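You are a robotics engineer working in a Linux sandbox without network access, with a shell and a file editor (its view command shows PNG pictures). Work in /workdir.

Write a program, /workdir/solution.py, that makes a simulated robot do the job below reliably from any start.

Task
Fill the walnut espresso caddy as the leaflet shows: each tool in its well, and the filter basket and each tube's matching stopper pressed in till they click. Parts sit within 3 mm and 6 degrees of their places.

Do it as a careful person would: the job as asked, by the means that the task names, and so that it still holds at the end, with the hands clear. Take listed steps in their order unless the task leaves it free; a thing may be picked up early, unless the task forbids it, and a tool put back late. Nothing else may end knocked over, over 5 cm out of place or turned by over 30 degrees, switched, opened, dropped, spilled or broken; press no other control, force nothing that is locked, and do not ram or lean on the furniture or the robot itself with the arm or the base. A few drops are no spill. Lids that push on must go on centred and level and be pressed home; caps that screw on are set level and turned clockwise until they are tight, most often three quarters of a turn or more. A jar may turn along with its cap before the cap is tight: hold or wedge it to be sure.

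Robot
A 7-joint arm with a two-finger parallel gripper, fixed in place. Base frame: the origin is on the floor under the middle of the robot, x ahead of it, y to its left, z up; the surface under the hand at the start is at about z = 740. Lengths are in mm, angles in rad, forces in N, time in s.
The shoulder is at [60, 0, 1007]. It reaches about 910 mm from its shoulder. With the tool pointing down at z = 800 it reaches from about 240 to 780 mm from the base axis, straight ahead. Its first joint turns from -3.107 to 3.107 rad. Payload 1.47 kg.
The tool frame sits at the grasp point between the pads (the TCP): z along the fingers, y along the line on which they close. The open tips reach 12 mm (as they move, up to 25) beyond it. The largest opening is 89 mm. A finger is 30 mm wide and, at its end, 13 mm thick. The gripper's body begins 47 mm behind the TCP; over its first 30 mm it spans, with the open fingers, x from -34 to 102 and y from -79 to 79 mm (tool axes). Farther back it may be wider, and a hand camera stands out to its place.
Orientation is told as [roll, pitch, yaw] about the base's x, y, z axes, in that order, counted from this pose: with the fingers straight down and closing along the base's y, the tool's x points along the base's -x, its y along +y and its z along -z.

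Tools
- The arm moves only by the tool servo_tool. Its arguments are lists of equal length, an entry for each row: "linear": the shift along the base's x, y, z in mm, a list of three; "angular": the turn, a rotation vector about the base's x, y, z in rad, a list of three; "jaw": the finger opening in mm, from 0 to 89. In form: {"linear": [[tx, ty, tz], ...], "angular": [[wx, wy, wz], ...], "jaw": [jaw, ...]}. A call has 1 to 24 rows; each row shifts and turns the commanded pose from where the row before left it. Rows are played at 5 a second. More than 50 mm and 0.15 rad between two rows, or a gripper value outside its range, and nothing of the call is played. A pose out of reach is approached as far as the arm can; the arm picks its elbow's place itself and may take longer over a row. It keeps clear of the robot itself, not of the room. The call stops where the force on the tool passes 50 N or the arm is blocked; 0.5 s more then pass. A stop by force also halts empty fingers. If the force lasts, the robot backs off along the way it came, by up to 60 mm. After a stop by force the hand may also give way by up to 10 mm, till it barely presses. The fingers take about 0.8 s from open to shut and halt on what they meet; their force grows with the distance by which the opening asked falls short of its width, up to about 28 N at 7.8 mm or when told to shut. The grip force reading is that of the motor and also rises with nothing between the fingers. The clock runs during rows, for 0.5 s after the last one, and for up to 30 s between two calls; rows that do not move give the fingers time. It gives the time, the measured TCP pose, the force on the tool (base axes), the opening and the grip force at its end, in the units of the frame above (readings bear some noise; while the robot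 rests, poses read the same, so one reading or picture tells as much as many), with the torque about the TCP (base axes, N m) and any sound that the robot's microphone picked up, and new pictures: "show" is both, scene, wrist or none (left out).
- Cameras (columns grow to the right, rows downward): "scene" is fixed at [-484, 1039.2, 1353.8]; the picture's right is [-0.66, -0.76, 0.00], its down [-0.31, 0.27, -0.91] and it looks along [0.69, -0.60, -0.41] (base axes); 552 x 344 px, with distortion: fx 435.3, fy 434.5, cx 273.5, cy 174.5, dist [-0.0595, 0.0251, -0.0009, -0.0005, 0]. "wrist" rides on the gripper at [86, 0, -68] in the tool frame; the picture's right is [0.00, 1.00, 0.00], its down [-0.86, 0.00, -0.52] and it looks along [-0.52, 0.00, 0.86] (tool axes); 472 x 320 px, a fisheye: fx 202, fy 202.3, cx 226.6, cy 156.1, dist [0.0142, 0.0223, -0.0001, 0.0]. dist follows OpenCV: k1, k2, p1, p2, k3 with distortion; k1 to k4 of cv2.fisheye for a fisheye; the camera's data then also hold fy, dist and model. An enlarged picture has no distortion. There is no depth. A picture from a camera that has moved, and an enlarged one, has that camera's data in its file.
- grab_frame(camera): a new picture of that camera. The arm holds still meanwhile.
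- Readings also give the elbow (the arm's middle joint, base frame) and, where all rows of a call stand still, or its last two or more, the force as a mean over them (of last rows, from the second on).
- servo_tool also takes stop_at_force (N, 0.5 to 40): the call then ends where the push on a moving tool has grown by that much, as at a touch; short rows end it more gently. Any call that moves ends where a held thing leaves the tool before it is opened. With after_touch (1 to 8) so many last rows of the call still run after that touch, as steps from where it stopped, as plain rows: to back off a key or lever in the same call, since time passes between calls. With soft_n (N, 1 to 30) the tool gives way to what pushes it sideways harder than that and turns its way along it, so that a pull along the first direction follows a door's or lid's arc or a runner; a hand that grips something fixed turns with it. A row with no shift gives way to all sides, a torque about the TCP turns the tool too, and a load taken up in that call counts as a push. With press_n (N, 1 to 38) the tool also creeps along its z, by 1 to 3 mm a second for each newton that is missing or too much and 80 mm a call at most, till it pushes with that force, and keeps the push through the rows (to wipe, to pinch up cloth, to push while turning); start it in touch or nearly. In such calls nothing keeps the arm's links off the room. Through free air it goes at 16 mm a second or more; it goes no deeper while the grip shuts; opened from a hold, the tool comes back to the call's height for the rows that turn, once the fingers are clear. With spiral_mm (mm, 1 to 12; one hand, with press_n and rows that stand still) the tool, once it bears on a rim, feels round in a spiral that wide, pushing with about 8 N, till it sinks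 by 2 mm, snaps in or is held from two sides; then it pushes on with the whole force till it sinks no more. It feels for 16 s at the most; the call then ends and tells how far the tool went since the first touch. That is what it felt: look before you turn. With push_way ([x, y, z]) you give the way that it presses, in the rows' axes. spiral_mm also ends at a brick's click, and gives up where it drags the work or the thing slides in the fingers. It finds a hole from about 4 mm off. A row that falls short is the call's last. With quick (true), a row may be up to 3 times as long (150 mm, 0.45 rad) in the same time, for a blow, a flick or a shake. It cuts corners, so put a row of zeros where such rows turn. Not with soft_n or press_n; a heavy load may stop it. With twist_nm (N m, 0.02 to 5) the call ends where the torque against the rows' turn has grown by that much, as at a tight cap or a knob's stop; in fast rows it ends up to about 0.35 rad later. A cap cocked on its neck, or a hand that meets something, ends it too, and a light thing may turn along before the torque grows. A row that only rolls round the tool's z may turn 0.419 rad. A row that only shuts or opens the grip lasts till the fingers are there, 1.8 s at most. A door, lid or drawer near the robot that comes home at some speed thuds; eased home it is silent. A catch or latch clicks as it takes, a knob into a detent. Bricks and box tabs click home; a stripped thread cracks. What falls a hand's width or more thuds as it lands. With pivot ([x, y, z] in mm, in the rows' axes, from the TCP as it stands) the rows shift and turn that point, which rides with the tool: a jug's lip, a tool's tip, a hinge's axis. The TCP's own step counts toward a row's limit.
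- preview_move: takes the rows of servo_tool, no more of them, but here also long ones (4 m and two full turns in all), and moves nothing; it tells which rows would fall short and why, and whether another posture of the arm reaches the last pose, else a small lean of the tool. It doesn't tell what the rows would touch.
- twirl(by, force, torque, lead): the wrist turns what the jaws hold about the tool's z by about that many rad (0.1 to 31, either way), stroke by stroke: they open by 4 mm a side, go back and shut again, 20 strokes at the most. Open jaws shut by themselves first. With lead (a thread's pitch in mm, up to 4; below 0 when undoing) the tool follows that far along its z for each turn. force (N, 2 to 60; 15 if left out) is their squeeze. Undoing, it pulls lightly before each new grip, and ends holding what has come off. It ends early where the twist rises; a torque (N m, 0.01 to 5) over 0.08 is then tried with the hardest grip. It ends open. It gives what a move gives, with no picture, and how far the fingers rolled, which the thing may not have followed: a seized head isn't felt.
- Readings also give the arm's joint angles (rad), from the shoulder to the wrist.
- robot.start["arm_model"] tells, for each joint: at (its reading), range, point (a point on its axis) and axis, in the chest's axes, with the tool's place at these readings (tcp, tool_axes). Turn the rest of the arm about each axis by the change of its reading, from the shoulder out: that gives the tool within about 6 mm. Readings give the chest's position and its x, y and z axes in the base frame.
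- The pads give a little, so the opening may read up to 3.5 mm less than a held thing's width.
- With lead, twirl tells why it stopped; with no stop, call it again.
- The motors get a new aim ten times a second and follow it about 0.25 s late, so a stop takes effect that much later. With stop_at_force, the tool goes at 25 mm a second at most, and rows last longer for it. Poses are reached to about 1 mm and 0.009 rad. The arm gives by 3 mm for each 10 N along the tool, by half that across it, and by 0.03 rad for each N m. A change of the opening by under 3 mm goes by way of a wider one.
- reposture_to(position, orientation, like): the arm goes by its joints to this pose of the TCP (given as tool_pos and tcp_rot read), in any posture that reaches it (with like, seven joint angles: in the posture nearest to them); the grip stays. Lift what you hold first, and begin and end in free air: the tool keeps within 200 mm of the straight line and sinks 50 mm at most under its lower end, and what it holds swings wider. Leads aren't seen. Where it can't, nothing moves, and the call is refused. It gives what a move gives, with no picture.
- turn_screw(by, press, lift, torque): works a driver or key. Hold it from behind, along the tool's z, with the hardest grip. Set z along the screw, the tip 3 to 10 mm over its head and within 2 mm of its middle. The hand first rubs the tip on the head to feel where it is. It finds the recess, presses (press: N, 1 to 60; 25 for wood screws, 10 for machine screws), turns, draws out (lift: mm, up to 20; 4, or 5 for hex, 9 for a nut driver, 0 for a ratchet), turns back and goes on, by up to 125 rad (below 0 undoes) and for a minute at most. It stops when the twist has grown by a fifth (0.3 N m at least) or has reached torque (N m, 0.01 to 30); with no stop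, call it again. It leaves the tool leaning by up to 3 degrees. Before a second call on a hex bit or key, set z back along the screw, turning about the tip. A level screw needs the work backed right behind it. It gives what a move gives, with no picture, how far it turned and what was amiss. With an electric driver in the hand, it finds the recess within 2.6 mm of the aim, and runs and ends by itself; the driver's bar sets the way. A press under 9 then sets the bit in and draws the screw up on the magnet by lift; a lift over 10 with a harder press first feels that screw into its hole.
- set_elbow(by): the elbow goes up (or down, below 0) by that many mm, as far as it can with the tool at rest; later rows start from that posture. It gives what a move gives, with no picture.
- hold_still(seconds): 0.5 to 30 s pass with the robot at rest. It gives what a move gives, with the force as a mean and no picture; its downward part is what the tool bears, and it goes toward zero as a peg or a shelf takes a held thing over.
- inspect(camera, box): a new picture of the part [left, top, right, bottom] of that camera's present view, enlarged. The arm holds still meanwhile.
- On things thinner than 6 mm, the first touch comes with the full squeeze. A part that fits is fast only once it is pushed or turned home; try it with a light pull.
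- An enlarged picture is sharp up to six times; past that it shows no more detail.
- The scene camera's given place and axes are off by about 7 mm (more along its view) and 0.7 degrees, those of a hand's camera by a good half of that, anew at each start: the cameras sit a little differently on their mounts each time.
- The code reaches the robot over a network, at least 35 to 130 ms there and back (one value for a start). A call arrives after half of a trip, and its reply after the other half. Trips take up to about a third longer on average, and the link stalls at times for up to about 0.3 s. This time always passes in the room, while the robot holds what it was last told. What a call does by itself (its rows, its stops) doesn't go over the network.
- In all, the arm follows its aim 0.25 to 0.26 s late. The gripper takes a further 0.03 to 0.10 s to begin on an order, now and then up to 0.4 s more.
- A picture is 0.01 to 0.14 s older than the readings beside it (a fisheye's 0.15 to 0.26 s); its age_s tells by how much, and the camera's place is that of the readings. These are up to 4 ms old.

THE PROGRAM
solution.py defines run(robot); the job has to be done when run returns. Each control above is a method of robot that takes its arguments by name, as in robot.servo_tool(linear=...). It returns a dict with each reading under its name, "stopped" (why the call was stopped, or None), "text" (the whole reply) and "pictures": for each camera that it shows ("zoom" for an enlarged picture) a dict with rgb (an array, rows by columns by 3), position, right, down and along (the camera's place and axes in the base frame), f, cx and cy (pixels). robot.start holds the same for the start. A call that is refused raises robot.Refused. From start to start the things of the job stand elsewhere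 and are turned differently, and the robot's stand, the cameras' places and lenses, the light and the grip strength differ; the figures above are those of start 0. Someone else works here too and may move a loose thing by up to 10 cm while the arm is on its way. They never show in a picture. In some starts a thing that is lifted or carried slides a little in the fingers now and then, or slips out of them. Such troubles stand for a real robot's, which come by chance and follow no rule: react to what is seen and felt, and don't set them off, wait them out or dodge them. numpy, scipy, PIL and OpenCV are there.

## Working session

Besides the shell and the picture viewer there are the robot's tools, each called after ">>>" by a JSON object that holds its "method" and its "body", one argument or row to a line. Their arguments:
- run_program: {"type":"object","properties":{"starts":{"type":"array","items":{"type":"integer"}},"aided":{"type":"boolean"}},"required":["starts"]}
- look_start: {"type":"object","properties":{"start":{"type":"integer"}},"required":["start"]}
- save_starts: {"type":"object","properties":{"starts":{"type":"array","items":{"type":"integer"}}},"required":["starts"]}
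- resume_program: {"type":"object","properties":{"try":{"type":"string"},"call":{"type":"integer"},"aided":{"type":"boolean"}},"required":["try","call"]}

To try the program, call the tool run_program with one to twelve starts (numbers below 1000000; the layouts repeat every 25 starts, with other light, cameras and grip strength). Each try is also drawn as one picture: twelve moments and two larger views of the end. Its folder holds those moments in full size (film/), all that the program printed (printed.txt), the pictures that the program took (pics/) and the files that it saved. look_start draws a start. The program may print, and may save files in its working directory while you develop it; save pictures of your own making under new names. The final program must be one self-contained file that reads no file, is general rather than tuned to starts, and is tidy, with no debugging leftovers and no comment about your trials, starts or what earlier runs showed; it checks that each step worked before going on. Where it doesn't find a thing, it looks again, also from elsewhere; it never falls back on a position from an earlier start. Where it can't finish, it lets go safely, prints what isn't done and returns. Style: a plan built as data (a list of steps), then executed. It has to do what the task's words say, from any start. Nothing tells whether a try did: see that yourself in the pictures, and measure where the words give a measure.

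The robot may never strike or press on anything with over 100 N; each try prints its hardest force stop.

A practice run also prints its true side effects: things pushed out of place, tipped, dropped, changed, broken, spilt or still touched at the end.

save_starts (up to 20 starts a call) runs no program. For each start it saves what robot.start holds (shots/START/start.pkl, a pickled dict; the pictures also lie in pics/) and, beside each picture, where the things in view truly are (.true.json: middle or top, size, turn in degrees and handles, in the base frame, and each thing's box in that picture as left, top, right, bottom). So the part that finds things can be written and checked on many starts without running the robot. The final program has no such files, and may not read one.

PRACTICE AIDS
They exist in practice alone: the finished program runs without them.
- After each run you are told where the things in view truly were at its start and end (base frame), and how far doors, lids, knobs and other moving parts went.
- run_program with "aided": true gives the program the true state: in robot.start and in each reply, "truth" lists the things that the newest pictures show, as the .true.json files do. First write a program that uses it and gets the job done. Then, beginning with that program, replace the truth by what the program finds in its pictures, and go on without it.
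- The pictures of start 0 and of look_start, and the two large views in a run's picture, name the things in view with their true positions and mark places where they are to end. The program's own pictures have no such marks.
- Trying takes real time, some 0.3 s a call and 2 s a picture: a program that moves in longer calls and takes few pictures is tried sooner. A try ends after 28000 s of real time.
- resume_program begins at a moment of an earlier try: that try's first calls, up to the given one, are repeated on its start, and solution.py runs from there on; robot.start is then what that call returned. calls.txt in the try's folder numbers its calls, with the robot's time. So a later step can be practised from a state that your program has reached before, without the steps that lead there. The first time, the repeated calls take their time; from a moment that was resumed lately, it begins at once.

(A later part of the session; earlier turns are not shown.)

View /workdir/runs/030_start353/film.png

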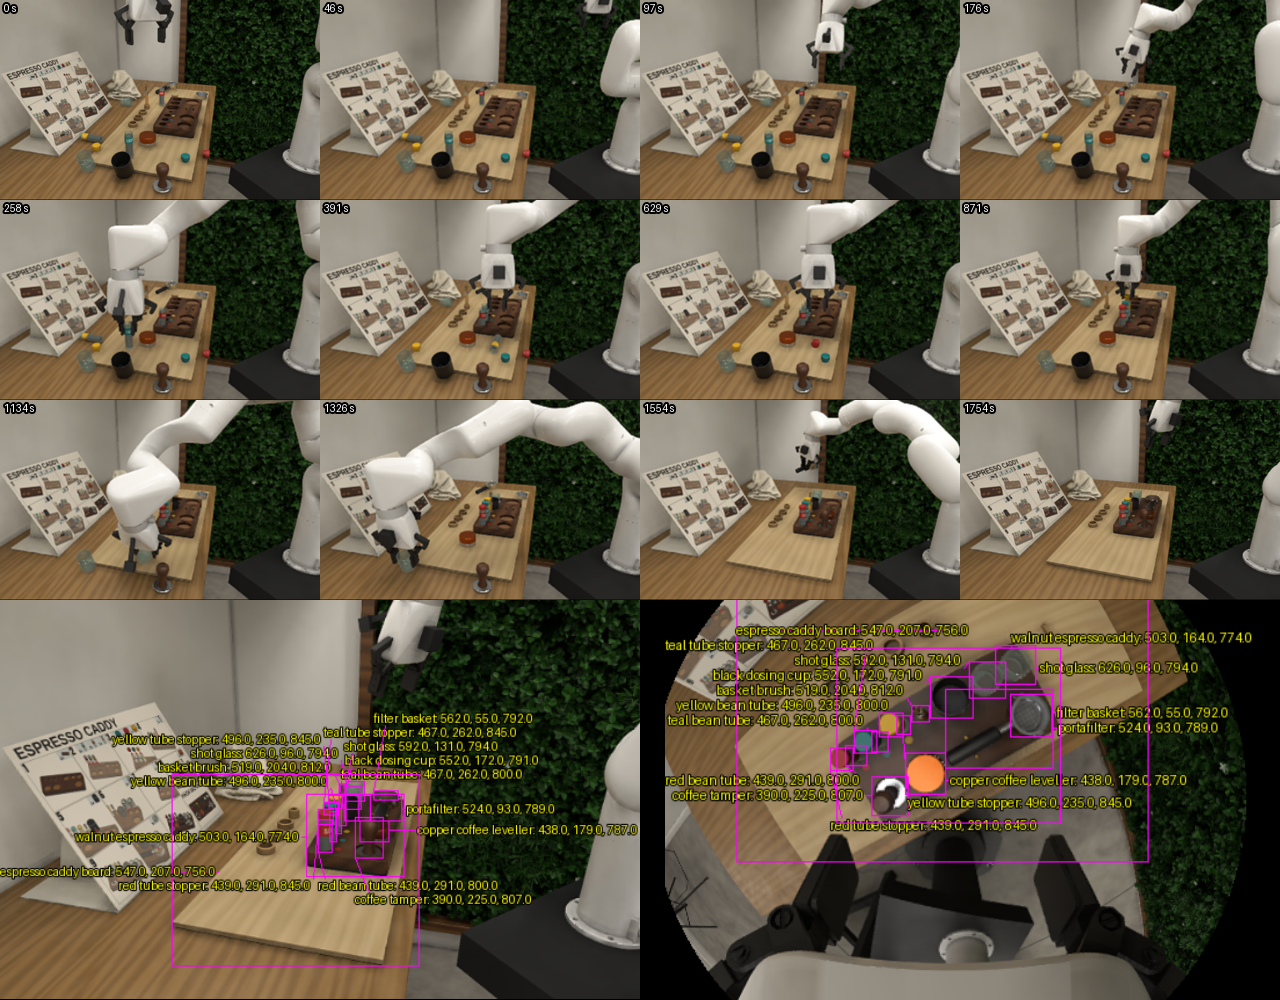

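>>> {"method": "run_program", "body": {
  "starts": [361,362,363,364,365,366,367,368,369,370,371,372]
}}

```text
start 361: the program ran to its end; ended at 1236 s after 634 calls; force stops 0; side effects: none; picture: runs/031_start361/film.png
truly, at the start (base frame, mm): yellow bean tube middle [226.0, 346.0, 782.0], turned -108.0 degrees; red bean tube middle [690.0, 246.0, 794.0], turned -125.0 degrees; teal bean tube middle [321.0, 248.0, 782.0], turned 172.0 degrees; basket brush middle [624.0, 349.0, 806.0], turned -45.0 degrees; black dosing cup middle [297.0, 677.0, 769.0], turned -73.0 degrees; shot glass middle [295.0, 425.0, 780.0], turned -45.0 degrees; shot glass middle [742.0, 298.0, 780.0], turned -97.0 degrees; coffee tamper middle [443.0, 596.0, 789.0], turned 174.0 degrees; copper coffee leveller middle [211.0, 500.0, 769.0], turned 0.0 degrees; portafilter middle [763.0, 92.0, 766.0], turned -22.0 degrees; yellow tube stopper middle [409.0, 516.0, 762.0], turned 171.0 degrees; red tube stopper middle [521.0, 499.0, 762.0], turned -165.0 degrees; teal tube stopper middle [313.0, 531.0, 762.0], turned 161.0 degrees; filter basket middle [678.0, 6.0, 765.0], turned -55.0 degrees; walnut espresso caddy middle [468.0, 270.0, 774.0], turned -45.0 degrees; espresso caddy board middle [511.0, 313.0, 756.0], turned -45.0 degrees
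truly, at the end (base frame, mm): yellow bean tube middle [460.0, 340.0, 800.0], turned -14.0 degrees; red bean tube middle [404.0, 397.0, 800.0], turned 176.0 degrees; teal bean tube middle [433.0, 369.0, 800.0], turned -124.0 degrees; basket brush middle [483.0, 309.0, 812.0], turned 50.0 degrees; black dosing cup middle [517.0, 277.0, 791.0], turned -9.0 degrees; shot glass middle [591.0, 203.0, 794.0], turned 102.0 degrees; shot glass middle [556.0, 238.0, 794.0], turned 55.0 degrees; coffee tamper middle [355.0, 332.0, 807.0], turned 168.0 degrees; copper coffee leveller middle [403.0, 285.0, 787.0], turned 10.0 degrees; portafilter middle [489.0, 199.0, 789.0], turned -45.0 degrees; yellow tube stopper middle [460.0, 340.0, 845.0], turned 119.0 degrees; red tube stopper middle [404.0, 397.0, 845.0], turned -103.0 degrees; teal tube stopper middle [433.0, 369.0, 845.0], turned 86.0 degrees; filter basket middle [526.0, 162.0, 792.0], turned 57.0 degrees; walnut espresso caddy middle [468.0, 270.0, 774.0], turned -45.0 degrees; espresso caddy board middle [511.0, 313.0, 756.0], turned -45.0 degrees
inner glass: it slipped out of the fingers
tamper: the held thing left the tool; the commanded pose is now the measured one
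The caddy is filled.

start 362: the program ran to its end; ended at 1315 s after 656 calls; force stops 0; side effects: none; picture: runs/031_start362/film.png
truly, at the start (base frame, mm): yellow bean tube middle [381.0, 559.0, 794.0], turned -39.0 degrees; red bean tube middle [428.0, 456.0, 794.0], turned 65.0 degrees; teal bean tube middle [590.0, 144.0, 794.0], turned 53.0 degrees; basket brush middle [589.0, 384.0, 806.0], turned -45.0 degrees; black dosing cup middle [319.0, 531.0, 781.0], turned 40.0 degrees; shot glass middle [559.0, 334.0, 780.0], turned -133.0 degrees; shot glass middle [539.0, 590.0, 761.0], turned 137.0 degrees; coffee tamper middle [226.0, 443.0, 789.0], turned 147.0 degrees; copper coffee leveller middle [223.0, 658.0, 764.0], turned -24.0 degrees; portafilter middle [743.0, 185.0, 766.0], turned 106.0 degrees; yellow tube stopper middle [622.0, 444.0, 752.0], turned -19.0 degrees; red tube stopper middle [181.0, 479.0, 762.0], turned 38.0 degrees; teal tube stopper middle [308.0, 749.0, 750.0], turned -26.0 degrees; filter basket middle [630.0, 40.0, 765.0], turned 92.0 degrees; walnut espresso caddy middle [432.0, 305.0, 774.0], turned -45.0 degrees
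truly, at the end (base frame, mm): yellow bean tube middle [425.0, 376.0, 800.0], turned 65.0 degrees; red bean tube middle [369.0, 432.0, 800.0], turned 170.0 degrees; teal bean tube middle [397.0, 404.0, 800.0], turned -86.0 degrees; basket brush middle [448.0, 345.0, 812.0], turned 25.0 degrees; black dosing cup middle [480.0, 313.0, 791.0], turned -25.0 degrees; shot glass middle [555.0, 238.0, 794.0], turned 144.0 degrees; shot glass middle [521.0, 273.0, 794.0], turned -138.0 degrees; coffee tamper middle [319.0, 368.0, 807.0], turned -14.0 degrees; copper coffee leveller middle [367.0, 320.0, 787.0], turned -55.0 degrees; portafilter middle [453.0, 235.0, 789.0], turned -45.0 degrees; yellow tube stopper middle [425.0, 376.0, 845.0], turned 59.0 degrees; red tube stopper middle [369.0, 432.0, 845.0], turned 24.0 degrees; teal tube stopper middle [397.0, 404.0, 845.0], turned 18.0 degrees; filter basket middle [491.0, 197.0, 792.0], turned 137.0 degrees; walnut espresso caddy middle [432.0, 305.0, 774.0], turned -45.0 degrees; espresso caddy board middle [476.0, 349.0, 756.0], turned -45.0 degrees
The caddy is filled.

start 363: the program ran to its end; ended at 1133 s after 586 calls; force stops 0; side effects: none; picture: runs/031_start363/film.png
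truly, at the start (base frame, mm): yellow bean tube middle [489.0, -101.0, 794.0], turned 22.0 degrees; red bean tube middle [518.0, 30.0, 794.0], turned -107.0 degrees; teal bean tube middle [462.0, 98.0, 794.0], turned -60.0 degrees; basket brush middle [538.0, -295.0, 806.0], turned -90.0 degrees; black dosing cup middle [284.0, -7.0, 781.0], turned 42.0 degrees; shot glass middle [592.0, -221.0, 780.0], turned 64.0 degrees; shot glass middle [552.0, -530.0, 780.0], turned 85.0 degrees; coffee tamper middle [433.0, -10.0, 789.0], turned -90.0 degrees; copper coffee leveller middle [357.0, 101.0, 769.0], turned -49.0 degrees; portafilter middle [412.0, -578.0, 766.0], turned -81.0 degrees; yellow tube stopper middle [357.0, -14.0, 762.0], turned -131.0 degrees; red tube stopper middle [520.0, 169.0, 750.0], turned 13.0 degrees; teal tube stopper middle [590.0, 60.0, 762.0], turned 88.0 degrees; filter basket middle [286.0, -538.0, 765.0], turned -144.0 degrees; walnut espresso caddy middle [371.0, -240.0, 774.0], turned -90.0 degrees; espresso caddy board middle [433.0, -240.0, 756.0], turned -90.0 degrees
truly, at the end (base frame, mm): yellow bean tube middle [416.0, -185.0, 800.0], turned -29.0 degrees; red bean tube middle [416.0, -105.0, 800.0], turned -87.0 degrees; teal bean tube middle [416.0, -146.0, 800.0], turned -55.0 degrees; basket brush middle [411.0, -223.0, 812.0], turned -45.0 degrees; black dosing cup middle [411.0, -269.0, 791.0], turned -16.0 degrees; shot glass middle [411.0, -374.0, 794.0], turned -28.0 degrees; shot glass middle [410.0, -325.0, 794.0], turned -136.0 degrees; coffee tamper middle [336.0, -116.0, 807.0], turned -89.0 degrees; copper coffee leveller middle [336.0, -184.0, 787.0], turned -147.0 degrees; portafilter middle [336.0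, -305.0, 789.0], turned -90.0 degrees; yellow tube stopper middle [416.0, -185.0, 845.0], turned 142.0 degrees; red tube stopper middle [416.0, -105.0, 845.0], turned -144.0 degrees; teal tube stopper middle [416.0, -146.0, 845.0], turned 154.0 degrees; filter basket middle [336.0, -358.0, 792.0], turned 136.0 degrees; walnut espresso caddy middle [371.0, -240.0, 774.0], turned -90.0 degrees; espresso caddy board middle [433.0, -240.0, 756.0], turned -90.0 degrees
tamper: it is no longer where it was
The caddy is filled.

start 364: the program ran to its end; ended at 1236 s after 620 calls; force stops 0; side effects: none; picture: runs/031_start364/film.png
truly, at the start (base frame, mm): yellow bean tube middle [615.0, -256.0, 782.0], turned 116.0 degrees; red bean tube middle [590.0, -26.0, 794.0], turned -22.0 degrees; teal bean tube middle [650.0, -182.0, 753.0], turned 91.0 degrees; basket brush middle [538.0, -195.0, 806.0], turned -90.0 degrees; black dosing cup middle [470.0, 192.0, 781.0], turned 52.0 degrees; shot glass middle [276.0, 237.0, 780.0], turned 91.0 degrees; shot glass middle [366.0, -479.0, 780.0], turned 115.0 degrees; coffee tamper middle [578.0, 51.0, 789.0], turned 177.0 degrees; copper coffee leveller middle [361.0, 212.0, 769.0], turned -157.0 degrees; portafilter middle [512.0, -467.0, 766.0], turned -4.0 degrees; yellow tube stopper middle [586.0, 156.0, 762.0], turned -60.0 degrees; red tube stopper middle [389.0, 283.0, 750.0], turned 110.0 degrees; teal tube stopper middle [532.0, 277.0, 750.0], turned -103.0 degrees; filter basket middle [306.0, -356.0, 765.0], turned 34.0 degrees; walnut espresso caddy middle [371.0, -140.0, 774.0], turned -90.0 degrees; espresso caddy board middle [433.0, -140.0, 756.0], turned -90.0 degrees
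truly, at the end (base frame, mm): yellow bean tube middle [415.0, -85.0, 800.0], turned 56.0 degrees; red bean tube middle [416.0, -5.0, 800.0], turned 63.0 degrees; teal bean tube middle [416.0, -45.0, 800.0], turned -175.0 degrees; basket brush middle [411.0, -124.0, 812.0], turned 122.0 degrees; black dosing cup middle [412.0, -170.0, 791.0], turned -175.0 degrees; shot glass middle [411.0, -274.0, 794.0], turned 178.0 degrees; shot glass middle [411.0, -225.0, 794.0], turned 139.0 degrees; coffee tamper middle [336.0, -16.0, 807.0], turned 144.0 degrees; copper coffee leveller middle [337.0, -84.0, 787.0], turned 83.0 degrees; portafilter middle [336.0, -205.0, 789.0], turned -90.0 degrees; yellow tube stopper middle [415.0, -85.0, 845.0], turned 100.0 degrees; red tube stopper middle [416.0, -5.0, 845.0], turned 143.0 degrees; teal tube stopper middle [416.0, -45.0, 845.0], turned -106.0 degrees; filter basket middle [336.0, -258.0, 792.0], turned 165.0 degrees; walnut espresso caddy middle [371.0, -140.0, 774.0], turned -90.0 degrees; espresso caddy board middle [433.0, -140.0, 756.0], turned -90.0 degrees
The caddy is filled.

start 365: the program ran to its end; ended at 1154 s after 593 calls; force stops 0; side effects: none; picture: runs/031_start365/film.png
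truly, at the start (base frame, mm): yellow bean tube middle [488.0, 376.0, 794.0], turned -79.0 degrees; red bean tube middle [387.0, 291.0, 794.0], turned -94.0 degrees; teal bean tube middle [721.0, 180.0, 794.0], turned 19.0 degrees; basket brush middle [660.0, 172.0, 806.0], turned -45.0 degrees; black dosing cup middle [239.0, 250.0, 781.0], turned 136.0 degrees; shot glass middle [455.0, 442.0, 780.0], turned 84.0 degrees; shot glass middle [831.0, 38.0, 780.0], turned 174.0 degrees; coffee tamper middle [369.0, 536.0, 782.0], turned -31.0 degrees; copper coffee leveller middle [182.0, 351.0, 763.0], turned -25.0 degrees; portafilter middle [768.0, -152.0, 766.0], turned -104.0 degrees; yellow tube stopper middle [434.0, 325.0, 762.0], turned -131.0 degrees; red tube stopper middle [371.0, 424.0, 762.0], turned -13.0 degrees; teal tube stopper middle [649.0, 250.0, 762.0], turned 101.0 degrees; filter basket middle [606.0, -105.0, 765.0], turned -134.0 degrees; espresso caddy leaflet middle [601.0, 526.0, 873.0], turned -45.0 degrees; walnut espresso caddy middle [503.0, 93.0, 774.0], turned -45.0 degrees
truly, at the end (base frame, mm): yellow bean tube middle [496.0, 164.0, 800.0], turned 83.0 degrees; red bean tube middle [439.0, 220.0, 800.0], turned -110.0 degrees; teal bean tube middle [468.0, 192.0, 800.0], turned 151.0 degrees; basket brush middle [519.0, 133.0, 812.0], turned -15.0 degrees; black dosing cup middle [552.0, 100.0, 791.0], turned 25.0 degrees; shot glass middle [592.0, 61.0, 794.0], turned 74.0 degrees; shot glass middle [626.0, 27.0, 794.0], turned -77.0 degrees; coffee tamper middle [390.0, 156.0, 807.0], turned -137.0 degrees; copper coffee leveller middle [439.0, 108.0, 787.0], turned -72.0 degrees; portafilter middle [524.0, 23.0, 789.0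], turned -45.0 degrees; yellow tube stopper middle [496.0, 164.0, 845.0], turned 140.0 degrees; red tube stopper middle [439.0, 220.0, 845.0], turned -74.0 degrees; teal tube stopper middle [468.0, 192.0, 845.0], turned -10.0 degrees; filter basket middle [562.0, -15.0, 792.0], turned -38.0 degrees; walnut espresso caddy middle [503.0, 93.0, 774.0], turned -45.0 degrees; espresso caddy board middle [547.0, 137.0, 756.0], turned -45.0 degrees
The caddy is filled.

start 366: the program ran to its end; ended at 1449 s after 707 calls; force stops 0; side effects: none; picture: runs/031_start366/film.png
truly, at the start (base frame, mm): yellow bean tube middle [745.0, 270.0, 782.0], turned 78.0 degrees; red bean tube middle [343.0, 469.0, 794.0], turned 111.0 degrees; teal bean tube middle [673.0, 364.0, 765.0], turned -20.0 degrees; basket brush middle [695.0, 207.0, 806.0], turned -45.0 degrees; black dosing cup middle [395.0, 517.0, 781.0], turned -152.0 degrees; shot glass middle [244.0, 406.0, 773.0], turned 4.0 degrees; shot glass middle [738.0, 118.0, 780.0], turned 51.0 degrees; coffee tamper middle [154.0, 376.0, 761.0], turned 54.0 degrees; copper coffee leveller middle [263.0, 284.0, 769.0], turned 129.0 degrees; portafilter middle [871.0, -39.0, 766.0], turned -77.0 degrees; yellow tube stopper middle [387.0, 316.0, 762.0], turned 159.0 degrees; red tube stopper middle [565.0, 412.0, 762.0], turned 0.0 degrees; teal tube stopper middle [499.0, 376.0, 762.0], turned 70.0 degrees; filter basket middle [670.0, -156.0, 762.0], turned -173.0 degrees; walnut espresso caddy middle [538.0, 128.0, 774.0], turned -45.0 degrees
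truly, at the end (base frame, mm): yellow bean tube middle [531.0, 199.0, 800.0], turned -177.0 degrees; red bean tube middle [475.0, 256.0, 800.0], turned -136.0 degrees; teal bean tube middle [503.0, 227.0, 800.0], turned 51.0 degrees; basket brush middle [554.0, 169.0, 812.0], turned 144.0 degrees; black dosing cup middle [587.0, 136.0, 791.0], turned -3.0 degrees; shot glass middle [661.0, 62.0, 794.0], turned -179.0 degrees; shot glass middle [626.0, 97.0, 794.0], turned -64.0 degrees; coffee tamper middle [426.0, 191.0, 807.0], turned -132.0 degrees; copper coffee leveller middle [474.0, 143.0, 787.0], turned 69.0 degrees; portafilter middle [560.0, 58.0, 789.0], turned -45.0 degrees; yellow tube stopper middle [531.0, 199.0, 845.0], turned -178.0 degrees; red tube stopper middle [475.0, 256.0, 845.0], turned 167.0 degrees; teal tube stopper middle [503.0, 227.0, 845.0], turned -95.0 degrees; filter basket middle [597.0, 20.0, 792.0], turned -157.0 degrees; walnut espresso caddy middle [538.0, 128.0, 774.0], turned -45.0 degrees; espresso caddy board middle [582.0, 172.0, 756.0], turned -45.0 degrees
cup: the held thing left the tool; the commanded pose is now the measured one
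The caddy is filled.

start 367: the program ran to its end; ended at 1213 s after 622 calls; force stops 0; side effects: none; picture: runs/031_start367/film.png
truly, at the start (base frame, mm): yellow bean tube middle [499.0, 431.0, 782.0], turned 165.0 degrees; red bean tube middle [460.0, 285.0, 794.0], turned -81.0 degrees; teal bean tube middle [579.0, 22.0, 794.0], turned 28.0 degrees; basket brush middle [589.0, 243.0, 806.0], turned -45.0 degrees; black dosing cup middle [251.0, 418.0, 781.0], turned 57.0 degrees; shot glass middle [127.0, 434.0, 773.0], turned 92.0 degrees; shot glass middle [725.0, 148.0, 780.0], turned 140.0 degrees; coffee tamper middle [392.0, 607.0, 760.0], turned 172.0 degrees; copper coffee leveller middle [173.0, 313.0, 769.0], turned -161.0 degrees; portafilter middle [634.0, -104.0, 766.0], turned -168.0 degrees; yellow tube stopper middle [349.0, 393.0, 762.0], turned -82.0 degrees; red tube stopper middle [303.0, 483.0, 762.0], turned -89.0 degrees; teal tube stopper middle [251.0, 507.0, 762.0], turned 137.0 degrees; filter basket middle [621.0, 191.0, 765.0], turned 27.0 degrees; walnut espresso caddy middle [432.0, 164.0, 774.0], turned -45.0 degrees; espresso caddy board middle [476.0, 207.0, 756.0], turned -45.0 degrees
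truly, at the end (base frame, mm): yellow bean tube middle [425.0, 234.0, 800.0], turned -26.0 degrees; red bean tube middle [369.0, 290.0, 800.0], turned -21.0 degrees; teal bean tube middle [397.0, 263.0, 800.0], turned 89.0 degrees; basket brush middle [448.0, 204.0, 812.0], turned -43.0 degrees; black dosing cup middle [481.0, 172.0, 791.0], turned 37.0 degrees; shot glass middle [521.0, 131.0, 794.0], turned -90.0 degrees; shot glass middle [555.0, 97.0, 794.0], turned 169.0 degrees; coffee tamper middle [319.0, 227.0, 807.0], turned -136.0 degrees; copper coffee leveller middle [367.0, 178.0, 787.0], turned 133.0 degrees; portafilter middle [453.0, 94.0, 789.0], turned -45.0 degrees; yellow tube stopper middle [425.0, 234.0, 845.0], turned 88.0 degrees; red tube stopper middle [369.0, 290.0, 845.0], turned 55.0 degrees; teal tube stopper middle [397.0, 263.0, 845.0], turned 142.0 degrees; filter basket middle [491.0, 56.0, 792.0], turned 122.0 degrees; walnut espresso caddy middle [432.0, 164.0, 774.0], turned -45.0 degrees; espresso caddy board middle [476.0, 207.0, 756.0], turned -45.0 degrees
The caddy is filled.

start 368: the program ran to its end; ended at 1240 s after 627 calls; force stops 0; side effects: none; picture: runs/031_start368/film.png
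truly, at the start (base frame, mm): yellow bean tube middle [223.0, 542.0, 782.0], turned -92.0 degrees; red bean tube middle [256.0, 419.0, 794.0], turned -102.0 degrees; teal bean tube middle [752.0, 169.0, 794.0], turned 84.0 degrees; basket brush middle [624.0, 278.0, 806.0], turned -45.0 degrees; black dosing cup middle [295.0, 614.0, 769.0], turned -173.0 degrees; shot glass middle [250.0, 247.0, 774.0], turned -49.0 degrees; shot glass middle [552.0, 497.0, 765.0], turned 128.0 degrees; coffee tamper middle [576.0, 388.0, 789.0], turned 177.0 degrees; copper coffee leveller middle [190.0, 395.0, 769.0], turned 137.0 degrees; portafilter middle [721.0, -31.0, 766.0], turned -71.0 degrees; yellow tube stopper middle [445.0, 496.0, 762.0], turned 102.0 degrees; red tube stopper middle [428.0, 426.0, 762.0], turned -13.0 degrees; teal tube stopper middle [392.0, 569.0, 762.0], turned 172.0 degrees; filter basket middle [664.0, 230.0, 765.0], turned -88.0 degrees; walnut espresso caddy middle [468.0, 199.0, 774.0], turned -45.0 degrees; espresso caddy board middle [511.0, 243.0, 756.0], turned -45.0 degrees
truly, at the end (base frame, mm): yellow bean tube middle [460.0, 270.0, 800.0], turned 99.0 degrees; red bean tube middle [405.0, 326.0, 800.0], turned -26.0 degrees; teal bean tube middle [432.0, 298.0, 800.0], turned -152.0 degrees; basket brush middle [484.0, 240.0, 812.0], turned -160.0 degrees; black dosing cup middle [517.0, 207.0, 791.0], turned 42.0 degrees; shot glass middle [591.0, 133.0, 794.0], turned -139.0 degrees; shot glass middle [556.0, 168.0, 794.0], turned 48.0 degrees; coffee tamper middle [355.0, 261.0, 807.0], turned 146.0 degrees; copper coffee leveller middle [403.0, 213.0, 787.0], turned 88.0 degrees; portafilter middle [489.0, 129.0,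 789.0], turned -46.0 degrees; yellow tube stopper middle [460.0, 270.0, 845.0], turned -55.0 degrees; red tube stopper middle [405.0, 326.0, 845.0], turned 62.0 degrees; teal tube stopper middle [432.0, 298.0, 845.0], turned 11.0 degrees; filter basket middle [526.0, 90.0, 792.0], turned -138.0 degrees; walnut espresso caddy middle [468.0, 199.0, 774.0], turned -45.0 degrees; espresso caddy board middle [511.0, 243.0, 756.0], turned -45.0 degrees
The caddy is filled.

start 369: the program ran to its end; ended at 1335 s after 684 calls; force stops 0; side effects: none; picture: runs/031_start369/film.png
truly, at the start (base frame, mm): yellow bean tube middle [533.0, 358.0, 794.0], turned 15.0 degrees; red bean tube middle [683.0, 435.0, 752.0], turned -45.0 degrees; teal bean tube middle [749.0, 185.0, 794.0], turned 28.0 degrees; basket brush middle [624.0, 349.0, 806.0], turned -45.0 degrees; black dosing cup middle [268.0, 590.0, 781.0], turned 95.0 degrees; shot glass middle [257.0, 405.0, 780.0], turned -152.0 degrees; shot glass middle [711.0, 315.0, 780.0], turned 67.0 degrees; coffee tamper middle [335.0, 515.0, 789.0], turned 91.0 degrees; copper coffee leveller middle [146.0, 524.0, 763.0], turned 20.0 degrees; portafilter middle [695.0, 7.0, 766.0], turned 72.0 degrees; yellow tube stopper middle [479.0, 560.0, 762.0], turned -140.0 degrees; red tube stopper middle [361.0, 656.0, 762.0], turned -121.0 degrees; teal tube stopper middle [542.0, 499.0, 762.0], turned -164.0 degrees; filter basket middle [578.0, 64.0, 765.0], turned 28.0 degrees; walnut espresso caddy middle [468.0, 270.0, 774.0], turned -45.0 degrees
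truly, at the end (base frame, mm): yellow bean tube middle [460.0, 341.0, 800.0], turned -179.0 degrees; red bean tube middle [404.0, 396.0, 800.0], turned 142.0 degrees; teal bean tube middle [432.0, 369.0, 800.0], turned 148.0 degrees; basket brush middle [484.0, 309.0, 812.0], turned 138.0 degrees; black dosing cup middle [516.0, 278.0, 791.0], turned -5.0 degrees; shot glass middle [555.0, 238.0, 794.0], turned 86.0 degrees; shot glass middle [590.0, 203.0, 794.0], turned 173.0 degrees; coffee tamper middle [355.0, 333.0, 807.0], turned 124.0 degrees; copper coffee leveller middle [403.0, 284.0, 787.0], turned -27.0 degrees; portafilter middle [488.0, 200.0, 789.0], turned -45.0 degrees; yellow tube stopper middle [460.0, 341.0, 845.0], turned 121.0 degrees; red tube stopper middle [404.0, 396.0, 845.0], turned -52.0 degrees; teal tube stopper middle [432.0, 369.0, 845.0], turned -59.0 degrees; filter basket middle [526.0, 162.0, 792.0], turned 109.0 degrees; walnut espresso caddy middle [468.0, 270.0, 774.0], turned -45.0 degrees; espresso caddy board middle [511.0, 313.0, 756.0], turned -45.0 degrees
red tube: it is no longer where it was
The caddy is filled.

start 370: the program ran to its end; ended at 1364 s after 683 calls; force stops 0; side effects: none; picture: runs/031_start370/film.png
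truly, at the start (base frame, mm): yellow bean tube middle [367.0, 685.0, 752.0], turned -47.0 degrees; red bean tube middle [273.0, 458.0, 794.0], turned 4.0 degrees; teal bean tube middle [671.0, 111.0, 794.0], turned -152.0 degrees; basket brush middle [554.0, 349.0, 806.0], turned -45.0 degrees; black dosing cup middle [162.0, 604.0, 775.0], turned -35.0 degrees; shot glass middle [160.0, 373.0, 780.0], turned 151.0 degrees; shot glass middle [667.0, 272.0, 780.0], turned 66.0 degrees; coffee tamper middle [503.0, 536.0, 760.0], turned 107.0 degrees; copper coffee leveller middle [94.0, 535.0, 764.0], turned 172.0 degrees; portafilter middle [523.0, -1.0, 763.0], turned -31.0 degrees; yellow tube stopper middle [156.0, 476.0, 762.0], turned 32.0 degrees; red tube stopper middle [380.0, 566.0, 762.0], turned -46.0 degrees; teal tube stopper middle [334.0, 483.0, 762.0], turned -87.0 degrees; filter basket middle [702.0, 200.0, 765.0], turned 122.0 degrees; walnut espresso caddy middle [397.0, 270.0, 774.0], turned -45.0 degrees; espresso caddy board middle [440.0, 313.0, 756.0], turned -45.0 degrees
truly, at the end (base frame, mm): yellow bean tube middle [389.0, 340.0, 800.0], turned 33.0 degrees; red bean tube middle [333.0, 396.0, 800.0], turned 90.0 degrees; teal bean tube middle [361.0, 368.0, 800.0], turned 148.0 degrees; basket brush middle [413.0, 310.0, 812.0], turned 72.0 degrees; black dosing cup middle [445.0, 277.0, 791.0], turned -21.0 degrees; shot glass middle [520.0, 204.0, 794.0], turned -89.0 degrees; shot glass middle [485.0, 238.0, 794.0], turned -69.0 degrees; coffee tamper middle [284.0, 333.0, 807.0], turned -161.0 degrees; copper coffee leveller middle [332.0, 285.0, 787.0], turned -57.0 degrees; portafilter middle [418.0, 199.0, 789.0],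 turned -45.0 degrees; yellow tube stopper middle [389.0, 340.0, 845.0], turned 163.0 degrees; red tube stopper middle [333.0, 396.0, 845.0], turned -22.0 degrees; teal tube stopper middle [361.0, 368.0, 845.0], turned 118.0 degrees; filter basket middle [456.0, 162.0, 792.0], turned 139.0 degrees; walnut espresso caddy middle [397.0, 270.0, 774.0], turned -45.0 degrees; espresso caddy board middle [440.0, 313.0, 756.0], turned -45.0 degrees
The caddy is filled.

start 371: the program ran to its end; ended at 1262 s after 643 calls; force stops 0; side effects: none; picture: runs/031_start371/film.png
truly, at the start (base frame, mm): yellow bean tube middle [436.0, 436.0, 794.0], turned 146.0 degrees; red bean tube middle [641.0, 268.0, 794.0], turned 128.0 degrees; teal bean tube middle [325.0, 508.0, 794.0], turned -131.0 degrees; basket brush middle [554.0, 349.0, 806.0], turned -45.0 degrees; black dosing cup middle [185.0, 529.0, 781.0], turned 138.0 degrees; shot glass middle [472.0, 598.0, 761.0], turned 140.0 degrees; shot glass middle [643.0, 373.0, 768.0], turned -171.0 degrees; coffee tamper middle [174.0, 416.0, 789.0], turned 21.0 degrees; copper coffee leveller middle [102.0, 554.0, 757.0], turned -57.0 degrees; portafilter middle [701.0, 114.0, 766.0], turned 170.0 degrees; yellow tube stopper middle [187.0, 311.0, 750.0], turned 34.0 degrees; red tube stopper middle [260.0, 413.0, 762.0], turned -151.0 degrees; teal tube stopper middle [480.0, 366.0, 762.0], turned 164.0 degrees; filter basket middle [575.0, 52.0, 765.0], turned -75.0 degrees; walnut espresso caddy middle [397.0, 270.0, 774.0], turned -45.0 degrees; espresso caddy board middle [440.0, 313.0, 756.0], turned -45.0 degrees
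truly, at the end (base frame, mm): yellow bean tube middle [390.0, 340.0, 800.0], turned -90.0 degrees; red bean tube middle [333.0, 397.0, 800.0], turned 153.0 degrees; teal bean tube middle [361.0, 368.0, 800.0], turned 36.0 degrees; basket brush middle [414.0, 310.0, 812.0], turned 155.0 degrees; black dosing cup middle [446.0, 278.0, 791.0], turned 10.0 degrees; shot glass middle [484.0, 238.0, 794.0], turned 173.0 degrees; shot glass middle [520.0, 203.0, 794.0], turned 93.0 degrees; coffee tamper middle [284.0, 332.0, 807.0], turned -37.0 degrees; copper coffee leveller middle [333.0, 285.0, 787.0], turned 90.0 degrees; portafilter middle [417.0, 199.0, 789.0], turned -45.0 degrees; yellow tube stopper middle [390.0, 340.0, 845.0], turned -51.0 degrees; red tube stopper middle [333.0, 397.0, 845.0], turned -180.0 degrees; teal tube stopper middle [361.0, 368.0, 845.0], turned -106.0 degrees; filter basket middle [455.0, 162.0, 792.0], turned -57.0 degrees; walnut espresso caddy middle [397.0, 270.0, 774.0], turned -45.0 degrees; espresso caddy board middle [440.0, 313.0, 756.0], turned -45.0 degrees
cup: it slipped out of the fingers
The caddy is filled.

start 372: the program ran to its end; ended at 1299 s after 673 calls; force stops 0; side effects: none; picture: runs/031_start372/film.png
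truly, at the start (base frame, mm): yellow bean tube middle [372.0, 351.0, 794.0], turned 172.0 degrees; red bean tube middle [489.0, 258.0, 794.0], turned 116.0 degrees; teal bean tube middle [641.0, 255.0, 794.0], turned 42.0 degrees; basket brush middle [624.0, 207.0, 806.0], turned -45.0 degrees; black dosing cup middle [313.0, 543.0, 775.0], turned 28.0 degrees; shot glass middle [272.0, 453.0, 780.0], turned 90.0 degrees; shot glass middle [650.0, 128.0, 780.0], turned 58.0 degrees; coffee tamper middle [101.0, 402.0, 760.0], turned -91.0 degrees; copper coffee leveller middle [396.0, 440.0, 769.0], turned -4.0 degrees; portafilter middle [786.0, -13.0, 766.0], turned -100.0 degrees; yellow tube stopper middle [515.0, 390.0, 762.0], turned 12.0 degrees; red tube stopper middle [322.0, 327.0, 762.0], turned -46.0 degrees; teal tube stopper middle [194.0, 247.0, 752.0], turned -36.0 degrees; filter basket middle [629.0, -146.0, 765.0], turned 90.0 degrees; walnut espresso caddy middle [468.0, 128.0, 774.0], turned -45.0 degrees; espresso caddy board middle [511.0, 172.0, 756.0], turned -45.0 degrees
truly, at the end (base frame, mm): yellow bean tube middle [461.0, 199.0, 800.0], turned 84.0 degrees; red bean tube middle [404.0, 255.0, 800.0], turned 116.0 degrees; teal bean tube middle [432.0, 227.0, 800.0], turned 107.0 degrees; basket brush middle [484.0, 169.0, 812.0], turned -38.0 degrees; black dosing cup middle [516.0, 137.0, 791.0], turned -153.0 degrees; shot glass middle [555.0, 97.0, 794.0], turned -31.0 degrees; shot glass middle [590.0, 62.0, 794.0], turned -45.0 degrees; coffee tamper middle [355.0, 192.0, 807.0], turned -150.0 degrees; copper coffee leveller middle [404.0, 143.0, 787.0], turned 30.0 degrees; portafilter middle [489.0, 58.0, 789.0],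 turned -45.0 degrees; yellow tube stopper middle [461.0, 199.0, 845.0], turned -132.0 degrees; red tube stopper middle [404.0, 255.0, 845.0], turned 166.0 degrees; teal tube stopper middle [432.0, 227.0, 845.0], turned -64.0 degrees; filter basket middle [526.0, 20.0, 792.0], turned -124.0 degrees; walnut espresso caddy middle [468.0, 128.0, 774.0], turned -45.0 degrees; espresso caddy board middle [511.0, 172.0, 756.0], turned -45.0 degrees
teal stopper: the held thing left the tool; the commanded pose is now the measured one
teal stopper: it is no longer where it was
The caddy is filled.
```

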